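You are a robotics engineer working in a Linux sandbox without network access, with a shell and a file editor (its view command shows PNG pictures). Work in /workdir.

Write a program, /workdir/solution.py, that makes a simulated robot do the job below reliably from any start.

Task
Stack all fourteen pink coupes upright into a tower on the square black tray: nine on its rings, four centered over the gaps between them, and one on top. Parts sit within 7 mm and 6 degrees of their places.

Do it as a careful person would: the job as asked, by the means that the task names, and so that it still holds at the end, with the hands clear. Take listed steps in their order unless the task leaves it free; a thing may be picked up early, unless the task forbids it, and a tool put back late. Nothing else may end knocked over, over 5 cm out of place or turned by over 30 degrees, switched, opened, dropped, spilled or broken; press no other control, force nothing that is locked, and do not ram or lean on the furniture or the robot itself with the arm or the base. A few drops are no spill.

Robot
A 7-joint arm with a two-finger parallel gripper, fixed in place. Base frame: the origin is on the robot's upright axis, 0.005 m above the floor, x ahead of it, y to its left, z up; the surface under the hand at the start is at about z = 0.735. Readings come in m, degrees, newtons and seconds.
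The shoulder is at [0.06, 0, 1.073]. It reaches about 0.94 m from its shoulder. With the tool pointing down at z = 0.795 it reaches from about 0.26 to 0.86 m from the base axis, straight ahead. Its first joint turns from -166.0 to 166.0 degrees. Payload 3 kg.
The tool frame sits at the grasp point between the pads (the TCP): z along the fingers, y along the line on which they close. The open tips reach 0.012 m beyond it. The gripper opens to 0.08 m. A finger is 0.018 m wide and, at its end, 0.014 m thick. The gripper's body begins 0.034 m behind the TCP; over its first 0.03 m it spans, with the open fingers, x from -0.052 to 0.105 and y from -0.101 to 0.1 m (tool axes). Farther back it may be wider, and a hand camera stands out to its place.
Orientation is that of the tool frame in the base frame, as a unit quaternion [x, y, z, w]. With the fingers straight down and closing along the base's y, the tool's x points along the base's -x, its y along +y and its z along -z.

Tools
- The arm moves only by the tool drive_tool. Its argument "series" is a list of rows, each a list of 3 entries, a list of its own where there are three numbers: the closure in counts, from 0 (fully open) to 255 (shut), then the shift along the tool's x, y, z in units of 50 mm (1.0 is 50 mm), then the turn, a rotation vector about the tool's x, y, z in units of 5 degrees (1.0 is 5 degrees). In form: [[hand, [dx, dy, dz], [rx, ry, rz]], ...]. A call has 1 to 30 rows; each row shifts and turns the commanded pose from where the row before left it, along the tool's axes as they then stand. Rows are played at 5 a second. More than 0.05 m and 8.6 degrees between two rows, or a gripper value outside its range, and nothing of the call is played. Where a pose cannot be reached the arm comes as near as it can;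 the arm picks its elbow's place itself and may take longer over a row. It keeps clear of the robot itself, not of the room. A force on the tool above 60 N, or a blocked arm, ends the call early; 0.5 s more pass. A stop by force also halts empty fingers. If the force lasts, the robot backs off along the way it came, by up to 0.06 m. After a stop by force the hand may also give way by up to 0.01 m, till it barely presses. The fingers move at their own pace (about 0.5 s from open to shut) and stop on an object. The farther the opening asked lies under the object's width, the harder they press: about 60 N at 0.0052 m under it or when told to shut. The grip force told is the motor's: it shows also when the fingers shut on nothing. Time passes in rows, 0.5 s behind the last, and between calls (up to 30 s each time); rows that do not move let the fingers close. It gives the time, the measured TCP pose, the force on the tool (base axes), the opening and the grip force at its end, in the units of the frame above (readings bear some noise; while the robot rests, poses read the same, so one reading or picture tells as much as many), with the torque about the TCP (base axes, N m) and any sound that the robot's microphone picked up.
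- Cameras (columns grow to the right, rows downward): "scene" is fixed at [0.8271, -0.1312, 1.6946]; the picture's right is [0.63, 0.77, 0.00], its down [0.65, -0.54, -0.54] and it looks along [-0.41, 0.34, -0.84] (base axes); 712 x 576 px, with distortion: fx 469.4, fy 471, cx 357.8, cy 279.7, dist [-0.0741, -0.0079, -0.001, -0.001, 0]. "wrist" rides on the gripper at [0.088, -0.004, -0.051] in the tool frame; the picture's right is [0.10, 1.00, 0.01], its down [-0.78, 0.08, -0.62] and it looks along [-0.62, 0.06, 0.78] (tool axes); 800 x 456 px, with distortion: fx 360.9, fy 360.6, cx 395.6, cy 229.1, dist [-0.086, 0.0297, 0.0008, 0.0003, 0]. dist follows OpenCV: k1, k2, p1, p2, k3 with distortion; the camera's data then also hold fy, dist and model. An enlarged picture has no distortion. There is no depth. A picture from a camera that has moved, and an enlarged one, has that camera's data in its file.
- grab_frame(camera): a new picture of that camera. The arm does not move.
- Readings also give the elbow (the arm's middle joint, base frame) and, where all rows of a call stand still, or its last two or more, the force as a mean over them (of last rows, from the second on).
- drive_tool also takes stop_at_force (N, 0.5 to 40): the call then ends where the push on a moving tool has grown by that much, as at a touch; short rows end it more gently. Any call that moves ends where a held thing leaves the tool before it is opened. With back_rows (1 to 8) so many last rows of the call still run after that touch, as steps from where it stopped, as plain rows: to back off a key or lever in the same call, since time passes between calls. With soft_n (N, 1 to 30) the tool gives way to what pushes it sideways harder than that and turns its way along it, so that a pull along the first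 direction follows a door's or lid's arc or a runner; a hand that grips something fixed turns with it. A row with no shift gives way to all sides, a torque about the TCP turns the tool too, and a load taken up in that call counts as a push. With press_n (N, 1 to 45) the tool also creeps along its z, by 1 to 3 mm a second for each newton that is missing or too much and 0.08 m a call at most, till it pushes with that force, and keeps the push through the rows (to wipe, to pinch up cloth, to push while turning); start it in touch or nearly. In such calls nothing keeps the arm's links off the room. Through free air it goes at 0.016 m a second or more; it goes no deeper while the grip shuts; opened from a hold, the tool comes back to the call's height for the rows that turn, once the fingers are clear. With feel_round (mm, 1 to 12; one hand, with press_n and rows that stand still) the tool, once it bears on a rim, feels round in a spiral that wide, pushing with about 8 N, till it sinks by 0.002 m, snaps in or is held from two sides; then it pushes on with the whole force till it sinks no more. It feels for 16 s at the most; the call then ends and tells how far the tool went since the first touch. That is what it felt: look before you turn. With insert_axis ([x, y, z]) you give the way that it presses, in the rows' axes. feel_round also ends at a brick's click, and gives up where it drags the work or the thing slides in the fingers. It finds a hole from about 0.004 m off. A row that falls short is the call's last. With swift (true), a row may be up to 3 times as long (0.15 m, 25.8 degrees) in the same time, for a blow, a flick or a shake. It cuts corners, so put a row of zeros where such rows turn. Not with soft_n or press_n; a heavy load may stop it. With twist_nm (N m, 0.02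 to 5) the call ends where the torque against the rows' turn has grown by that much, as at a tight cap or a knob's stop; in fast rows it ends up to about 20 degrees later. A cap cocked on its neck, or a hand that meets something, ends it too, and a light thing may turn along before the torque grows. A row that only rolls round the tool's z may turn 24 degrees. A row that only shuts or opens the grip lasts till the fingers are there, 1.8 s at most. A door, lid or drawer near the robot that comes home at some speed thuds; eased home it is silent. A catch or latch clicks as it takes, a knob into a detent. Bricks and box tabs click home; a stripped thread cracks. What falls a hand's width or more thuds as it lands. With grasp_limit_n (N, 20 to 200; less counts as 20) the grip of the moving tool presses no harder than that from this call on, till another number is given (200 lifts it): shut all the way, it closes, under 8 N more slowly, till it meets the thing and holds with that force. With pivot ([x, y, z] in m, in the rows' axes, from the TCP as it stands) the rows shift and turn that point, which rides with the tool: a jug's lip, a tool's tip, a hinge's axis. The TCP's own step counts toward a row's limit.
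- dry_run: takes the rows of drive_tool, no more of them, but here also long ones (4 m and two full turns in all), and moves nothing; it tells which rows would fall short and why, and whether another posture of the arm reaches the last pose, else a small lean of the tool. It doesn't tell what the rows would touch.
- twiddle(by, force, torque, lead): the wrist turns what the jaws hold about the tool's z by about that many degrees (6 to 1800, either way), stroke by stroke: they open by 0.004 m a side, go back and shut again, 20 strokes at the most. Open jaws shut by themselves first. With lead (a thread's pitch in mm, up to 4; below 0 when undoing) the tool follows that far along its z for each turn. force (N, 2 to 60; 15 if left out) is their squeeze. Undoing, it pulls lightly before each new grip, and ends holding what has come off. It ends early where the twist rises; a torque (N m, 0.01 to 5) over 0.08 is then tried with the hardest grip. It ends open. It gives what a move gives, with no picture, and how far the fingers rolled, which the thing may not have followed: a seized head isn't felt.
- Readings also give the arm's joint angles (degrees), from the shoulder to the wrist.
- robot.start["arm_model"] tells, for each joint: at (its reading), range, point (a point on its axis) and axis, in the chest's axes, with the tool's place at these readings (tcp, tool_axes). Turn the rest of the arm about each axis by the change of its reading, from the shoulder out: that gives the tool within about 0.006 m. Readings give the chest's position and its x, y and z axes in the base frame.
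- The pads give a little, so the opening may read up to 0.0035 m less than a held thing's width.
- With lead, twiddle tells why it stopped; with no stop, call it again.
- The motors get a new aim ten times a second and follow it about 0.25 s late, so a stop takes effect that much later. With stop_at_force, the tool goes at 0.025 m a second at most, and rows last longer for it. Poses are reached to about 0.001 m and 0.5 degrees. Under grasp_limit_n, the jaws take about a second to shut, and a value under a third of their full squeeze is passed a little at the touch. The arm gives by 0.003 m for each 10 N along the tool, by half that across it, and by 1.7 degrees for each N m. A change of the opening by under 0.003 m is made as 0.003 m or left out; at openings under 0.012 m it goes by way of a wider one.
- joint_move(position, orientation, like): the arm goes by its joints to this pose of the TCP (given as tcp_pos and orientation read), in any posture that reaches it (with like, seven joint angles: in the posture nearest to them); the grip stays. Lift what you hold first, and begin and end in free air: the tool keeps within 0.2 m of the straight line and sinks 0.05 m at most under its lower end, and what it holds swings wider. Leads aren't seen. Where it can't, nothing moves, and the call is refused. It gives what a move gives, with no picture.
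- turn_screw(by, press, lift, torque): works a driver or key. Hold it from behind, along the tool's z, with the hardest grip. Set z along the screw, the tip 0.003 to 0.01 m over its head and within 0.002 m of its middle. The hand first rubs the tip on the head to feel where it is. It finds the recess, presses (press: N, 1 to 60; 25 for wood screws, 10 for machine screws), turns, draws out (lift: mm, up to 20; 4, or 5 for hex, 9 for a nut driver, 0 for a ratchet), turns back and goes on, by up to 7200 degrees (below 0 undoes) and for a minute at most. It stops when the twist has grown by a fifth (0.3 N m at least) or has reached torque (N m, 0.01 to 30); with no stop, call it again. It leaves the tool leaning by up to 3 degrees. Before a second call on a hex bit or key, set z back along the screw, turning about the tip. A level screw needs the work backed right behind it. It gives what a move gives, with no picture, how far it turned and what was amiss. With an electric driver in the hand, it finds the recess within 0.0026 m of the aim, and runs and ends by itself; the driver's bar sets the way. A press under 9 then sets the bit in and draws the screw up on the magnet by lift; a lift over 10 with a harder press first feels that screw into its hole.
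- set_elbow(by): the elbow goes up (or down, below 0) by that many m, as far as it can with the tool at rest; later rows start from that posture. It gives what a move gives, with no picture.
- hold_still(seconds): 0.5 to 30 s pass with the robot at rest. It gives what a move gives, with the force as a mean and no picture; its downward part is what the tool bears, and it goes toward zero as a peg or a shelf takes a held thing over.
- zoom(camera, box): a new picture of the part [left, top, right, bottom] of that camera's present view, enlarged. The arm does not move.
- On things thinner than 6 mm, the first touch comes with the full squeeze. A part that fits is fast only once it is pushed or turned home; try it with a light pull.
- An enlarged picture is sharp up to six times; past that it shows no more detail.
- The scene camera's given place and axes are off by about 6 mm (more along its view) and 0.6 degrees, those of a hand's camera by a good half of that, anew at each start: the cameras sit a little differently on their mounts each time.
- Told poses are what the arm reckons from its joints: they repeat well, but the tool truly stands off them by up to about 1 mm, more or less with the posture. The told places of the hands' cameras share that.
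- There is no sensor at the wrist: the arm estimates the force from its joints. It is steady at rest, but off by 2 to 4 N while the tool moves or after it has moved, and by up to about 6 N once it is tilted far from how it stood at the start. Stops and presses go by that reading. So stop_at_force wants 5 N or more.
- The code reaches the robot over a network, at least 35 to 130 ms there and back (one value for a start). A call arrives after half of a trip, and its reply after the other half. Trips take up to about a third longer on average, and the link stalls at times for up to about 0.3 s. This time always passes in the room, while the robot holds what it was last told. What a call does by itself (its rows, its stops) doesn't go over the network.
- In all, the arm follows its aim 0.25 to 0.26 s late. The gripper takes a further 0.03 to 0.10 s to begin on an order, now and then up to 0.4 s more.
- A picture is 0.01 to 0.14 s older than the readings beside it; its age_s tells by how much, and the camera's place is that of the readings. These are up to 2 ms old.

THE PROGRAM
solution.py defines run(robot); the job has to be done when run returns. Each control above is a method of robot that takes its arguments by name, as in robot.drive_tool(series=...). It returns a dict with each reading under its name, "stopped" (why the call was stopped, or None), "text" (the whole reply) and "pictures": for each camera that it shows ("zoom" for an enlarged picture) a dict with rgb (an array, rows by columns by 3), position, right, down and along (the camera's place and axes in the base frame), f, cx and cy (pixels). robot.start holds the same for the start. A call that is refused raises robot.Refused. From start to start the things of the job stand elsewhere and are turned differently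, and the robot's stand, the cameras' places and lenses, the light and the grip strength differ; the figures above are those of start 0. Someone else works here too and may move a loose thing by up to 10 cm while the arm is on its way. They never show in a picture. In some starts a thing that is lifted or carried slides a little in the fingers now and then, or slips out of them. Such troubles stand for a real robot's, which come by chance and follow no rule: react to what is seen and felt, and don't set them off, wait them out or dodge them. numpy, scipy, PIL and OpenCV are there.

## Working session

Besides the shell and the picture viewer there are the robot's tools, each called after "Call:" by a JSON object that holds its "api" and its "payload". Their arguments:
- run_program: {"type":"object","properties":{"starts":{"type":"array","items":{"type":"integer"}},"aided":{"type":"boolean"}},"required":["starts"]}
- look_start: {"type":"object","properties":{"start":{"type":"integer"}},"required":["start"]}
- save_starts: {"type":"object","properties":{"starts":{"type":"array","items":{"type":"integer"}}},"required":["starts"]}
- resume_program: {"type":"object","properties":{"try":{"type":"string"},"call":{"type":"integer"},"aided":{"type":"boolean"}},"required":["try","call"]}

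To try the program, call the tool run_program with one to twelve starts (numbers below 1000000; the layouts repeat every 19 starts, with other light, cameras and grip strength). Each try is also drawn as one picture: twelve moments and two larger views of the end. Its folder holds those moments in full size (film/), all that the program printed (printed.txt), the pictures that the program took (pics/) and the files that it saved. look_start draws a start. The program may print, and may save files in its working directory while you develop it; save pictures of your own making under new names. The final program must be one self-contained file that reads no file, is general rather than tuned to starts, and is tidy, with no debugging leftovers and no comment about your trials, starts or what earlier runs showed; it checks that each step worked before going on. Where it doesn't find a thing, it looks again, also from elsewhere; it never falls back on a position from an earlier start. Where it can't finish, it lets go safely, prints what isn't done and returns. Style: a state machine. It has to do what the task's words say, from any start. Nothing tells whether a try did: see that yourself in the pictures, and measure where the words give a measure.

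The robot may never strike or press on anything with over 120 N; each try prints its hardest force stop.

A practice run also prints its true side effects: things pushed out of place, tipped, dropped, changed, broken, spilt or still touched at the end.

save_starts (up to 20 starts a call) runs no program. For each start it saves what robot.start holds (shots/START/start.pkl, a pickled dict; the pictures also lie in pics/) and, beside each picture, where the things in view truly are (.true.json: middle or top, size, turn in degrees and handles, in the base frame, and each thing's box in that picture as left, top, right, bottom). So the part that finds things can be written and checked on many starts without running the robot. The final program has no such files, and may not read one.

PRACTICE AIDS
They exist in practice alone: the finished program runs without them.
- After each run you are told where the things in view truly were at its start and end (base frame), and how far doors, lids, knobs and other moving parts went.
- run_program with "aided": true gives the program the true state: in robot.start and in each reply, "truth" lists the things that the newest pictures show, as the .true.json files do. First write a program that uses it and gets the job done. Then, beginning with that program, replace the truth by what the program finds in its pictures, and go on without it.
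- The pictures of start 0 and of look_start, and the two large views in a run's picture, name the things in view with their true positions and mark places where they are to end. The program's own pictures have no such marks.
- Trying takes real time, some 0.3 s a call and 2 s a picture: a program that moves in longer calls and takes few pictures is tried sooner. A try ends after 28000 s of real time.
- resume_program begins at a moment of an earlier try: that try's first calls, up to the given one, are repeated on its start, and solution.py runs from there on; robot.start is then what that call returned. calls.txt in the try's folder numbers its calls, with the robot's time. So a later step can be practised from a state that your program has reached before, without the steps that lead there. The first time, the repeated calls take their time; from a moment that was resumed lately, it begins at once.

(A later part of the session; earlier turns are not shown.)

```bash
cd /workdir; ls; ls dev src runs | head -120; wc -l src/*.py; cat dev/mk.sh
```

```text
dev
log.txt
pics
runs
shots
solution.py
src
start0
dev:
aided1.py
an.py
an2.py
an3.py
base.py
cal.pkl
e1.py
ed.py
ev.py
exp2.py
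exp3.py
exp4.py
head.py
inj.py
layouts.pkl
lg.sh
lib.py
m.png
mk.sh
mklay.py
mkres.py
mont.py
ov.py
ov2.py
pc.py
pitch.py
pv.py
res.py
sc0.png
sc1.png
sc2.png
sc3.png
short.py
sim.py
src_010b
src_019
st.py
states.pkl
t1.py
t10.py
t11.py
t12.py
t13.py
t14.py
t15.py
t16.py
t17.py
t18.py
t19.py
t2.py
t20.py
t21.py
t22.py
t23.py
t24.py
t25.py
t26.py
t27.py
t28.py
t29.py
t3.py
t30.py
t31.py
t4.py
t5.py
t6.py
t7.py
t8.py
t9.py
trace.py
wr0.png
wr1.png
wr2.png
wr3.png

runs:
002_start0
003_start1
003_start12
003_start7
004_start10
004_start11
004_start13
004_start14
004_start16
004_start2
004_start3
004_start4
004_start5
004_start6
004_start8
004_start9
005_start11
005_start3
005_start5
006_start3
006_start5
006_start8
007_start3
007_start5
008_start20
008_start26
008_start31
008_start32
008_start33
008_start35
009_start40
010_start10
010_start13
010_start31
010_start41
010_start42
010_start8
011_start43
011_start44
011_start45
012_start46
012_start47
   61 src/a_head.py
  544 src/b_see.py
  155 src/c_arm.py
  649 src/d_task.py
 1409 total
#!/bin/sh
cd /workdir && cat src/a_head.py src/b_see.py src/c_arm.py src/d_task.py "$@" > solution.py && python3 -m py_compile solution.py && python3 -c "import solution" && wc -l solution.py; rm -rf __pycache__
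```

```bash
cd /workdir; cat src/a_head.py src/b_see.py
```

```text
"""Stack fourteen coupes into a 9-4-1 tower on the ringed tray.

Lengths are in metres and angles in degrees, in the robot's base frame.
A coupe's centre is the middle of its mouth; its axis runs from foot to mouth.
"""
from collections import Counter
from dataclasses import dataclass, replace
from enum import Enum, auto
from functools import cached_property, partial
from itertools import product

import cv2
import numpy as np
from scipy.ndimage import gaussian_filter, gaussian_filter1d, maximum_filter
from scipy.optimize import least_squares
from scipy.spatial.distance import cdist
from scipy.spatial.transform import Rotation

UP = np.array([0.0, 0.0, 1.0])
RINGS = [(i, j) for i in (-1, 0, 1) for j in (-1, 0, 1)]

# Places as (i, j, tier), in an order that always leaves room for the fingers.
PLACES = [(0, 0, 0), (1, 0, 0), (0, 1, 0), (0, -1, 0), (-1, 0, 0),
          (1, 1, 0), (1, -1, 0), (-1, 1, 0), (-1, -1, 0),
          (0.5, 0.5, 1), (0.5, -0.5, 1), (-0.5, 0.5, 1), (-0.5, -0.5, 1),
          (0, 0, 2)]

# Proportions of the set; its size is measured from the pitch of the rings.
RING_PER_PITCH = 0.431
WIDTH_PER_PITCH = 0.949
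HEIGHT_PER_WIDTH = 1.296
RIM_CIRCLE = (0.49, 0.024)      # radius and depth under the mouth, in widths
BOWL = [(0.5, 0.0), (0.502, 0.055), (0.473, 0.2), (0.398, 0.35), (0.265, 0.46), (0.07, 0.53)]
STEM = [(0.055, depth) for depth in (0.53, 0.7, 0.87, 1.04, 1.2)]
FOOT = [(0.1, 1.22), (0.428, 1.283)]
LYING_SLOPE = 0.065             # of the axis of a coupe that lies on its side

# What a fit may change, out of a coupe's x, y, z and two tilts.
LEVEL, SHIFT, FREE = [0, 1], [0, 1, 2], [0, 1, 2, 3, 4]

SURFACE_GUESS = 0.74            # seeds the first look only; the height is then measured
FINGER_REACH = 0.012            # from the TCP to the fingertips
GRIP_DEPTH = 0.005              # the rim lies this far up the pads, clear of their grooves
GRIP_PLAY = 0.012               # of the open jaws over a coupe's width, to take it
RELEASE_PLAY = 0.008            # and to let it go
GRIP_FORCE = 20
TOUCH_FORCE = 6
BUMP_FORCE = 12
GROUND = 0.003                  # over the trays' floors; with its margin the hand then clears their edges
POST_HEIGHT = 0.2               # allowed for thin upright things on the table
TRAVEL_HEIGHT = 0.19            # of the TCP, with the gripper's body above the posts
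SURVEY_HEIGHT = 0.37
TWIST_RANGE = (-105, 195)       # of the hand, from pointing away from the shoulder
MOST_LEAN = 52                  # of the fingers from straight down, with the wrist well above the table
SLANTS = range(-152, 153, 8)    # of the fingers to a coupe's axis, where a straight grip will not do
SEATING_SLANT = 28              # a coupe held at more is stood down and taken anew
RIGHTING_SLANT = 40             # keeps the hand off the table both with the coupe lying and with it standing
SPINS = Rotation.from_euler("Z", np.arange(0, 360, 5)[:, None], degrees=True).as_matrix()
FOUND = 0.38                    # share of a coupe's outline that a picture has to show
GOOD_FIT = 0.0035               # a coupe farther off than this is set down anew
TOLERANCE = 0.0065


# ---------------------------------------------------------------- geometry

def unit(v):
    return v / np.linalg.norm(v, axis=-1, keepdims=True)


def wrap(angle, low=-180.0):
    return (angle - low) % 360.0 + low


def flat_distance(a, b):
    return np.linalg.norm((np.asarray(a) - b)[..., :2], axis=-1)


def at_height(point, z):
    return np.array([point[0], point[1], z])


def at_level(v):
    return v * [1.0, 1.0, 0.0]


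def bearing(angle):
    """Level unit vectors at the given angles."""
    a = np.radians(angle)
    return np.stack([np.cos(a), np.sin(a), np.zeros_like(a)], axis=-1)


def azimuth(v):
    return np.degrees(np.arctan2(v[1], v[0]))


def tilt_of(axis):
    return np.degrees(np.arccos(np.clip(axis[2], -1, 1)))


def frame_on(axis):
    """Axes whose z is the given one and whose y is level."""
    return Rotation.from_euler("ZY", [azimuth(axis), tilt_of(axis)], degrees=True).as_matrix()


def turn_between(a, b):
    return Rotation.align_vectors([b], [a])[0].as_matrix()


def attitude(yaw, lean=0.0):
    """Tool axes with the camera looking along yaw and the fingers leaning that way from straight down."""
    return Rotation.from_euler("ZY", [yaw, 180.0 - lean], degrees=True).as_matrix()


def lattice(*ranges):
    return np.stack(np.meshgrid(*ranges, indexing="ij"), axis=-1).reshape(-1, len(ranges))


def circle(centre, radius, count, axes=np.eye(3)):
    return centre + radius * bearing(np.arange(count) * 360.0 / count) @ axes.T


def clearance(points, columns):
    """Least distance from points to upright cylinders, given as rows of x, y, top and radius."""
    aside = cdist(points[:, :2], columns[:, :2]) - columns[:, 3]
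    above = points[:, 2:] - columns[:, 2]
    outside = np.sqrt(np.min(np.maximum(aside, 0) ** 2 + np.maximum(above, 0) ** 2, initial=np.inf))
    return outside or np.min(np.maximum(aside, above))


# ------------------------------------------------------------------ vision

class View:
    """A picture, its camera model and the colour maps that the detectors read."""

    def __init__(self, picture, mount=np.zeros(6), hand=()):
        told = np.array([picture["right"], picture["down"], picture["along"]]).T
        self.told_axes = Rotation.from_matrix(told).as_matrix()
        self.told_origin = np.array(picture["position"], float)
        self.focal = np.array([picture["f"], picture.get("fy", picture["f"])])
        self.middle = np.array([picture["cx"], picture["cy"]])
        self.lens = np.array(picture.get("dist", np.zeros(5)), float)
        self.size = np.array(picture["rgb"].shape[1::-1])
        self.hand = list(hand)
        self.remount(mount)
        smooth = cv2.GaussianBlur(picture["rgb"].astype(np.float32), (0, 0), 0.6)
        self.logs = np.log(smooth + 20)
        red, green, blue = cv2.split(self.logs)
        self.light = (red + green + blue) / 3
        self.gold = green - blue
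        self.tint = cv2.merge([red - green, green - blue])
        slopes = [cv2.Sobel(smooth, -1, dx, 1 - dx, scale=1 / 1200) for dx in (0, 1)]
        self.edge = np.sqrt(np.sqrt(np.sum(slopes[0] ** 2 + slopes[1] ** 2, axis=2)))

    def remount(self, mount):
        """Correct the told camera pose by a shift and a turn (radians) in its own axes."""
        self.origin = self.told_origin + self.told_axes @ mount[:3]
        self.axes = self.told_axes @ Rotation.from_rotvec(mount[3:]).as_matrix()

    def project(self, points):
        local = (points - self.origin) @ self.axes
        depth = np.maximum(local[..., 2], 1e-4)
        x, y = local[..., 0] / depth, local[..., 1] / depth
        k1, k2, p1, p2, k3 = self.lens
        r2 = np.minimum(x * x + y * y, 3.0)
        gain = 1 + r2 * (k1 + r2 * (k2 + r2 * k3)) + np.clip(2 * (p1 * y + p2 * x), -0.02, 0.02)
        return np.stack([x * gain + p2 * r2, y * gain + p1 * r2], axis=-1) * self.focal + self.middle

    def rays(self, pixels):
        """Lines of sight through pixels, in the camera's own axes."""
        bent = ((pixels - self.middle) / self.focal).reshape(-1, 1, 2)
        flat = cv2.undistortPointsIter(bent, np.eye(3), self.lens, None, None,
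                                       (cv2.TERM_CRITERIA_COUNT, 20, 0)).reshape(-1, 2)
        return np.column_stack([flat, np.ones(len(flat))])

    def land(self, rays, z):
        """Where lines of sight meet the level plane at height z."""
        lines = rays @ self.axes.T
        return self.origin + lines * (z - self.origin[2]) / lines[:, 2:]

    def contains(self, pixels, margin=2):
        return np.all((pixels >= margin) & (pixels <= self.size - 1 - margin), axis=-1)

    def depth(self, points):
        return (points - self.origin) @ self.axes[:, 2]

    def scale(self, point):
        """Pixels per metre at a point."""
        return self.focal[0] / max(self.depth(point), 0.02)

    def contour(self, solid, count):
        """A loop of points along the outline that a convex solid shows."""
        corners = cv2.convexHull(self.project(solid).astype(np.float32), returnPoints=False).ravel()
        loop = solid[np.append(corners, corners[0])]
        way = np.append(0, np.cumsum(np.linalg.norm(np.diff(self.project(loop), axis=0), axis=1)))
        return np.column_stack([np.interp(np.arange(count) * way[-1] / count, way, values) for values in loop.T])

    def hidden(self, solids=()):
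        """A mask of the hand and of other convex solids, each given as points on it."""
        mask = np.zeros(self.size[::-1], np.uint8)
        for solid in self.hand + list(solids):
            pixels = np.clip(self.project(solid), -3000, 3000).round().astype(np.int32)
            if self.contains(pixels).any():
                cv2.fillConvexPoly(mask, cv2.convexHull(pixels), 1)
        return mask

    def shows(self, points, solids):
        """Which points of a thing are in the picture, and behind neither the hand nor a nearer solid."""
        distance = np.linalg.norm(points.mean(axis=0) - self.origin)
        nearer = [solid for solid in solids if np.linalg.norm(solid.mean(axis=0) - self.origin) < distance]
        pixels = self.project(points)
        return self.contains(pixels, 6) & (sample(self.hidden(nearer), pixels) == 0)


def sample(image, pixels):
    """An image's values at an array of pixels of any shape."""
    flat = np.clip(pixels, -1, 9999).astype(np.float32).reshape(-1, 2)
    sheet = np.pad(flat, ((0, -len(flat) % 1024), (0, 0))).reshape(-1, 1024, 2)
    values = cv2.remap(image, sheet, None, cv2.INTER_LINEAR, borderMode=cv2.BORDER_REPLICATE)
    return values.reshape(-1, *image.shape[2:])[:len(flat)].reshape(pixels.shape[:-1] + image.shape[2:])


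class Plan:
    """A view redrawn as if seen from above, on a level square round a point."""

    def __init__(self, view, centre, reach, cell):
        steps = np.arange(-reach, reach, cell)
        x, y = np.meshgrid(steps, steps, indexing="ij")
        self.cell = cell
        self.points = centre + np.stack([x, y, np.zeros_like(x)], axis=-1)
        self.pixels = view.project(self.points)
        self.seen = view.contains(self.pixels).astype(np.float32)

    def draw(self, image):
        return sample(image, self.pixels)

    def lines(self, image, width, full):
        """Strength (0 to 1) of thin lines that stand out in a colour map."""
        size = 2 * int(width / self.cell) + 1
        disc = cv2.getStructuringElement(cv2.MORPH_ELLIPSE, (size, size))
        ridge = cv2.morphologyEx(self.draw(image), cv2.MORPH_TOPHAT, disc)
        return np.minimum(ridge / full, 1) * self.seen

    def round_mean(self, layer, inner, outer):
        """Mean of a layer over an annulus round every cell."""
        count = int(outer / self.cell) + 2
        distance = np.hypot(*np.mgrid[-count:count + 1, -count:count + 1]) * self.cell
        kernel = np.clip(np.minimum(distance - inner, outer - distance) / self.cell + 1, 0, 1)
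        return cv2.filter2D(layer, -1, (kernel / kernel.sum()).astype(np.float32),
                            borderType=cv2.BORDER_CONSTANT)

    def peaks(self, score, spacing, least):
        """Cells of the local maxima, the best first."""
        tops = (score == maximum_filter(score, 2 * int(spacing / self.cell) + 1)) & (score > least)
        return np.argwhere(tops)[np.argsort(-score[tops])]


def trace(view, image, loop, width, search, least):
    """Look across the picture of a loop of points for a thin line in a colour map.

    Gives the line's pixels, the directions looked in, and where it was found."""
    pixels = view.project(loop)
    along = np.roll(pixels, -1, axis=0) - np.roll(pixels, 1, axis=0)
    across = unit(along[:, ::-1] * [1, -1] + 1e-9)
    scale = view.scale(loop.mean(axis=0))
    step = max(width * scale, 2.2) / 8
    span = int(search * scale / step) + 2
    offsets = np.arange(-span - 10, span + 11) * step
    profile = sample(image, pixels[:, None] + offsets[:, None] * across[:, None])
    profile = gaussian_filter1d(profile, 2.5, axis=1)
    middle = profile[:, 10:-10]
    ridge = middle - np.maximum(profile[:, :-20], profile[:, 20:])
    crest = (middle >= profile[:, 9:-11]) & (middle > profile[:, 11:-9])
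    nearness = 1 - 0.5 * np.linspace(-1, 1, 2 * span + 1) ** 2
    best = np.argmax(np.where(crest, ridge, 0) * nearness, axis=1)
    rows = np.arange(len(loop))
    before, top, after = (profile[rows, best + k] for k in (9, 10, 11))
    fine = np.clip(0.5 * (after - before) / np.maximum(2 * top - before - after, 1e-6), -1, 1)
    found = pixels + (offsets[best + 10] + fine * step)[:, None] * across
    return found, across, crest[rows, best] & (ridge[rows, best] > least) & view.contains(found, 4)


@dataclass
class Tray:
    """The three-by-three pattern of rings on the black tray."""
    centre: np.ndarray
    yaw: float
    pitch: float

    def spot(self, i, j):
        return self.centre + self.pitch * (i * bearing(self.yaw) + j * bearing(self.yaw + 90))

    def facing(self, yaw):
        """The same pattern, numbered from the side nearest to yaw."""
        return Tray(self.centre, yaw + (self.yaw - yaw + 45) % 90 - 45, self.pitch)


def find_tray(view, centre, reach, pitches=np.arange(0.048, 0.074, 0.001)):
    """The ring pattern on the level plane round a point, or None."""
    plan = Plan(view, centre, reach, 0.002)
    lines = plan.lines(view.light, 0.006, 0.35)
    yaws = np.arange(0.0, 90.0, 1.5)
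    pattern = np.array([[Tray(np.zeros(3), yaw, 1.0).spot(*ring)[:2] for ring in RINGS] for yaw in yaws])
    best, tray = 0.25, None
    for pitch in pitches:
        radius = RING_PER_PITCH * pitch
        score = plan.round_mean(lines, radius, radius) - plan.round_mean(lines, 0, 0.7 * radius)
        for cell in plan.peaks(score, 0.02, 0.1)[:12]:
            middles = cell + pattern * pitch / plan.cell
            rings = middles[:, :, None] + pattern[:, None] * pitch / plan.cell
            fits = sample(score, rings.reshape(-1, 9, 2)[..., ::-1]).mean(axis=1)
            if fits.max() > best:
                best, k = fits.max(), fits.argmax()
                middle = plan.points[0, 0] + np.r_[middles.reshape(-1, 2)[k], 0] * plan.cell
                tray = Tray(middle, yaws[k // 9], pitch)
    return tray


def trace_rings(view, tray, search=0.004):
    """Lines of sight to points on the rings, and the ring that each belongs to."""
    pixels, owners = [], []
    for ring in RINGS:
        loop = circle(tray.spot(*ring), RING_PER_PITCH * tray.pitch, 36)
        found, _, good = trace(view, view.light, loop, 0.0018, search, 0.2)
        pixels += list(found[good])
        owners += [ring] * good.sum()
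    if not pixels:
        return np.zeros((0, 3)), np.zeros((0, 2))
    return view.rays(np.array(pixels)), np.array(owners, float)


def ring_misses(view, tray, rays, owners):
    middles = tray.spot(owners[:, :1], owners[:, 1:])
    return flat_distance(view.land(rays, tray.centre[2]), middles) - RING_PER_PITCH * tray.pitch


def ring_support(views, tray, coupes=()):
    """How many points of the bare rings the views show where the tray has them, and how many they should."""
    bare = [ring for ring in RINGS if all(flat_distance(c.foot, tray.spot(*ring)) > 0.02 for c in coupes)]
    solids = solids_of(coupes)
    there = due = 0
    for view, ring in product(views, bare):
        loop = circle(tray.spot(*ring), RING_PER_PITCH * tray.pitch, 36)
        found, _, good = trace(view, view.light, loop, 0.0018, 0.004, 0.2)
        close = flat_distance(view.land(view.rays(found), tray.centre[2]), loop) < 0.003
        shown = view.shows(loop, solids)
        there, due = there + np.sum(shown & good & close), due + np.sum(shown)
    return there, due


def rings_agree(views, tray):
    """Whether every view shows the bare tray at this pose."""
    return all(there > 0.6 * due for there, due in (ring_support([view], tray) for view in views))


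def robust_fit(misses, guess):
    rough = least_squares(misses, guess, loss="soft_l1", f_scale=0.003, x_scale="jac", gtol=None)
    return least_squares(misses, rough.x, loss="soft_l1", f_scale=0.0005, x_scale="jac", gtol=None).x


def refine_tray(views, tray):
    """The tray shifted and turned onto the rings that the views show."""
    traces = [trace_rings(view, tray) for view in views]

    def moved(x):
        return Tray(tray.centre + [x[0], x[1], 0], tray.yaw + x[2], tray.pitch)

    def misses(x):
        return np.concatenate([ring_misses(view, moved(x), *traced) for view, traced in zip(views, traces)]
                              + [1e-4 * x])

    return moved(robust_fit(misses, np.zeros(3)))


def calibrate(views, sightings, height=None):
    """The hand camera's mounting error and the tray, from several views of the rings and a felt height."""
    traces = [trace_rings(view, seen) for view, seen in zip(views, sightings)]

    def tray_of(x):
        return Tray(np.r_[x[6:8], x[10] if height is None else height], x[8], x[9])

    def misses(x):
        for view in views:
            view.remount(x[:6])
        rings = [ring_misses(view, tray_of(x), *traced) for view, traced in zip(views, traces)]
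        return np.concatenate(rings + [0.05 * x[:6]] * 25)

    first = sightings[0]
    guess = np.r_[np.zeros(6), first.centre[:2], first.yaw, first.pitch, first.centre[2]]
    x = robust_fit(misses, guess if height is None else guess[:10])
    misses(x)
    return x[:6], tray_of(x)


@dataclass(eq=False)
class Coupe:
    """A coupe's pose and size, and the share of its outline that a fit found."""
    centre: np.ndarray
    axis: np.ndarray
    width: float
    share: float = 0.0

    @property
    def foot(self):
        return self.centre - HEIGHT_PER_WIDTH * self.width * self.axis

    @property
    def upright(self):
        return tilt_of(self.axis) < 4

    def shifted(self, by):
        return replace(self, centre=self.centre + by)

    def out_of(self, position, axes):
        """From the frame of a tool at that pose to the base frame."""
        return replace(self, centre=position + axes @ self.centre, axis=axes @ self.axis)

    def into(self, position, axes):
        """From the base frame to that of a tool at that pose."""
        return replace(self, centre=(self.centre - position) @ axes, axis=self.axis @ axes)

    def distance(self, other):
        return np.linalg.norm(self.centre - other.centre)

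    def carries(self, other):
        """Whether the other stands or lies on its mouth."""
        ends = np.array([other.foot, other.centre])
        return (other.centre[2] > self.centre[2] + 0.25 * self.width and self.upright
                and np.any(flat_distance(ends, self.centre) < 0.88 * self.width))

    def loop(self, part, count):
        radius, depth = part
        return circle(self.centre - depth * self.width * self.axis, radius * self.width, count, frame_on(self.axis))

    def solids(self, count=16):
        """Points on its bowl, its stem and its foot."""
        ring = circle(0, 1, count, frame_on(self.axis))
        return [self.centre + self.width * np.vstack([radius * ring - depth * self.axis for radius, depth in parts])
                for parts in (BOWL, STEM, FOOT)]

    def columns(self):
        """Upright cylinders that cover it."""
        if self.upright:
            return np.array([[*self.centre, self.width / 2]])
        points = np.vstack(self.solids())
        return np.column_stack([points, np.full(len(points), 0.003)])


def likeliest(fits):
    return max(fits, key=lambda fit: fit.share)


def solids_of(coupes):
    return [solid for coupe in coupes for solid in coupe.solids()]


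def columns_of(coupes):
    return np.vstack([np.zeros((0, 4))] + [coupe.columns() for coupe in coupes])


def outline(view, coupe, whole, solids):
    """A coupe's gold rim, and the edges of its bowl and foot, as loops with the parts of them that show."""
    bowl, stem, foot = coupe.solids(48)
    rim = coupe.loop(RIM_CIRCLE, 72)
    toward = view.origin - rim
    facing = (toward @ coupe.axis > 0) | (np.sum(toward * (rim - coupe.centre), axis=1) > 0)
    yield rim, facing & view.shows(rim, [foot, *solids]), view.gold, 0.003, 0.06
    for solid, other in ((bowl, foot), (foot, bowl)) if whole else ():
        loop = view.contour(solid, 72)
        yield loop, view.shows(loop, [other, stem, *solids]), view.edge, 0.0012, 0.03


def fit_coupe(views, guess, free, whole=True, search=0.004, others=()):
    """Fit the free ones of a coupe's x, y, z and two tilts to what shows of it among the other coupes."""
    coupe = guess
    solids = solids_of(other for other in others if other.distance(guess) < 0.2)
    for reach in (search, search / 2, 0.0015):
        parts = [(view, loop, shown, *trace(view, image, loop, width, reach, least))
                 for view in views for loop, shown, image, width, least in outline(view, coupe, whole, solids)]
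        shown, found, across, good = (np.concatenate(column) for column in list(zip(*parts))[2:])
        slack = np.repeat([max(0.0005 * view.scale(coupe.centre), 0.8) for view, *_ in parts], 72)
        good &= shown
        if good.sum() < 12:
            return replace(guess, share=0.0)
        hinges = frame_on(coupe.axis)[:, :2] / coupe.width

        def misses(x):
            turn = Rotation.from_rotvec(hinges @ x[3:]).as_matrix()
            pixels = [view.project((loop - coupe.centre) @ turn.T + coupe.centre + x[:3]) for view, loop, *_ in parts]
            return np.sum((np.vstack(pixels) - found) * across, axis=1) / slack

        x = np.zeros(5)
        start = misses(x)
        slope = np.column_stack([(misses(1e-5 * e) - start) / 1e-5 for e in np.eye(5)[free]])
        for softness in (4, 2, 1, 1):
            weight = good / (1 + ((start + slope @ x[free]) / softness) ** 2)
            x[free] = np.linalg.lstsq(slope * weight[:, None], -start * weight, rcond=1e-3)[0]
        x = np.clip(x, -0.012, 0.012)
        good &= np.abs(misses(x)) < 1.5
        coupe = Coupe(coupe.centre + x[:3], Rotation.from_rotvec(hinges @ x[3:]).apply(coupe.axis), coupe.width)
    return replace(coupe, share=good.sum() / max(shown.sum(), len(shown) / (3 if whole else 2)))


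def fit_held(view, hold, position, axes):
    """Fit a coupe that was held like this by a tool at that pose, and may since have slid or swung."""
    fits = []
    for swing in (0, 8, -8, 16, -16, 24, -24):
        guess = hold.out_of(position, axes @ Rotation.from_euler("Y", swing, degrees=True).as_matrix())
        fits += [fit_coupe([view], guess.shifted(axes @ slide), FREE)
                 for slide in lattice((-0.006, 0, 0.006), [0], np.arange(-0.004, 0.017, 0.004))]
        if likeliest(fits).share > 2 * FOUND:
            break
    best = max(fits, key=lambda fit: fit.share - 10 * hold.distance(fit.into(position, axes)))
    return fit_coupe([view], best, FREE, search=0.002)


def find_upright(view, centre, reach, width):
    """What look like the rims of upright coupes near the level plane through a point."""
    radius = RIM_CIRCLE[0] * width
    plan = Plan(view, centre, reach, 0.0015)
    lines = plan.lines(view.gold, 0.005, 0.25)
    score = (plan.round_mean(lines, radius - 0.0005, radius + 0.0005)
             - plan.round_mean(lines, 0.3 * radius, 0.75 * radius))
    fits = [fit_coupe([view], Coupe(plan.points[tuple(cell)], UP, width), LEVEL, whole=False)
            for cell in plan.peaks(score, 0.6 * radius, 0.15)[:20]]
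    return [fit for fit in fits if fit.share > 0.3]


def pinkness(views, coupes):
    """For each view, how like the known coupes' colour its pixels are: 1 if alike, -2 if not, 0 if hidden."""
    hidden = [view.hidden(solids_of(coupes)) for view in views]
    bins = [np.clip(view.tint * 32 + 24, 0, 63).astype(int) @ [64, 1] for view in views]
    samples = ([b[mask > view.hidden()] for b, mask, view in zip(bins, hidden, views)],
               [b[mask == 0] for b, mask in zip(bins, hidden)])
    counts = [np.bincount(np.concatenate(part), minlength=4096).reshape(64, 64) for part in samples]
    pink, other = (gaussian_filter(count / max(count.sum(), 1), blur).ravel() for count, blur in zip(counts, (2, 1)))
    likeness = (3 * pink / (pink + other + 1e-6) - 2).astype(np.float32)
    return [likeness[b] * (cv2.dilate(mask, np.ones((5, 5))) == 0) for b, mask in zip(bins, hidden)]


def agreement(views, maps, points):
    """The mean over the views of their maps at some points, drawn toward zero where few views see them."""
    total, count = np.zeros(points.shape[:-1]), np.ones(points.shape[:-1])
    for view, image in zip(views, maps):
        pixels = view.project(points)
        values = sample(image, pixels) * view.contains(pixels)
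        total += values
        count += values != 0
    return total / count


def find_strays(views, known, grid, width):
    """Rough poses, at any tilt, of coupes that would explain the pink that the known ones do not."""
    maps = pinkness(views, known)
    mass = gaussian_filter(np.maximum(agreement(views, maps, grid), 0), 1.2)
    tops = (mass == maximum_filter(mass, 5)) & (mass > 0.2)
    heights = np.linspace(-1, 1, 250)[:, None]
    tilted = np.sqrt(1 - heights ** 2) * bearing(137.5 * np.arange(250)) + heights * UP
    resting = np.vstack([UP, unit(bearing(np.arange(0, 360, 6)) + LYING_SLOPE * UP)])
    shape = np.vstack(Coupe(0.2 * width * UP, UP, width).solids(6))
    floor, nudges, strays = grid[..., 2].min(), lattice(*[(-1, 0, 1)] * 3), []
    for axes, highest in ((resting, floor + 0.003), (tilted, np.inf)):
        frames = np.array([frame_on(axis).T for axis in axes])
        limits = np.array([floor - 0.005, highest]) - (shape @ frames)[..., 2].min(axis=1, keepdims=True)
        cores = shape * [0.8, 0.8, 1.0] @ frames
        for middle in grid[tops][np.argsort(-mass[tops])][:8]:
            for nudge in (0.008, 0.004, 0.002):
                middles = np.repeat(middle + nudge * nudges[:, None], len(axes), axis=1)
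                middles[..., 2] = np.clip(middles[..., 2], *limits.T)
                scores = agreement(views, maps, middles[:, :, None] + cores).mean(axis=2)
                best = np.unravel_index(scores.argmax(), scores.shape)
                middle, axis = middles[best], axes[best[1]]
            if scores[best] > 0:
                strays.append(Coupe(middle + 0.2 * width * axis, axis, width, scores[best] / 3))
    return strays


def find_clutter(views, known, points):
    """Those of the points that every view shows in a colour unlike that of the table and the trays."""
    plain = np.median([view.tint[::8, ::8] for view in views], axis=(0, 1, 2))
    maps = [np.where(np.linalg.norm(view.tint - plain, axis=2) > 0.3, 1, -2).astype(np.float32)
            * (cv2.dilate(view.hidden(solids_of(known)), np.ones((9, 9))) == 0) for view in views]
    return points[agreement(views, maps, points) > 0.6]


def find_posts(views, spots):
    """Those of the spots over which views from different sides agree on a tall upright edge."""
    votes, voters, sides = np.zeros(len(spots)), np.zeros(len(spots)), np.zeros_like(spots)
    for view in views:
        sideways = np.cross(UP, unit(at_level(spots - view.origin)))
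        hidden = view.hidden()
        edges, count = np.zeros(len(spots)), np.zeros(len(spots))
        for height in np.linspace(0.05, 0.17, 13):
            points = spots + height * UP
            pixels = view.project(points)
            steps = [1.5 * unit(view.project(points + 0.001 * way) - pixels + 1e-9) for way in (sideways, UP)]
            across, along = (np.linalg.norm(sample(view.logs, pixels + step) - sample(view.logs, pixels - step),
                                            axis=-1) for step in steps)
            seen = view.contains(pixels) & (sample(hidden, pixels) == 0)
            edges += seen * np.clip((across - 1.5 * along) / 0.12, 0, 1)
            count += seen
        voting = count >= 7
        votes += voting * np.log(0.02 + edges / np.maximum(count, 1))
        voters += voting
        sides += voting[:, None] * bearing(2 * azimuth(sideways.T))
    return spots[(np.linalg.norm(sides, axis=1) < 0.95 * voters) & (votes - 0.5 > voters * np.log(0.55))]
```

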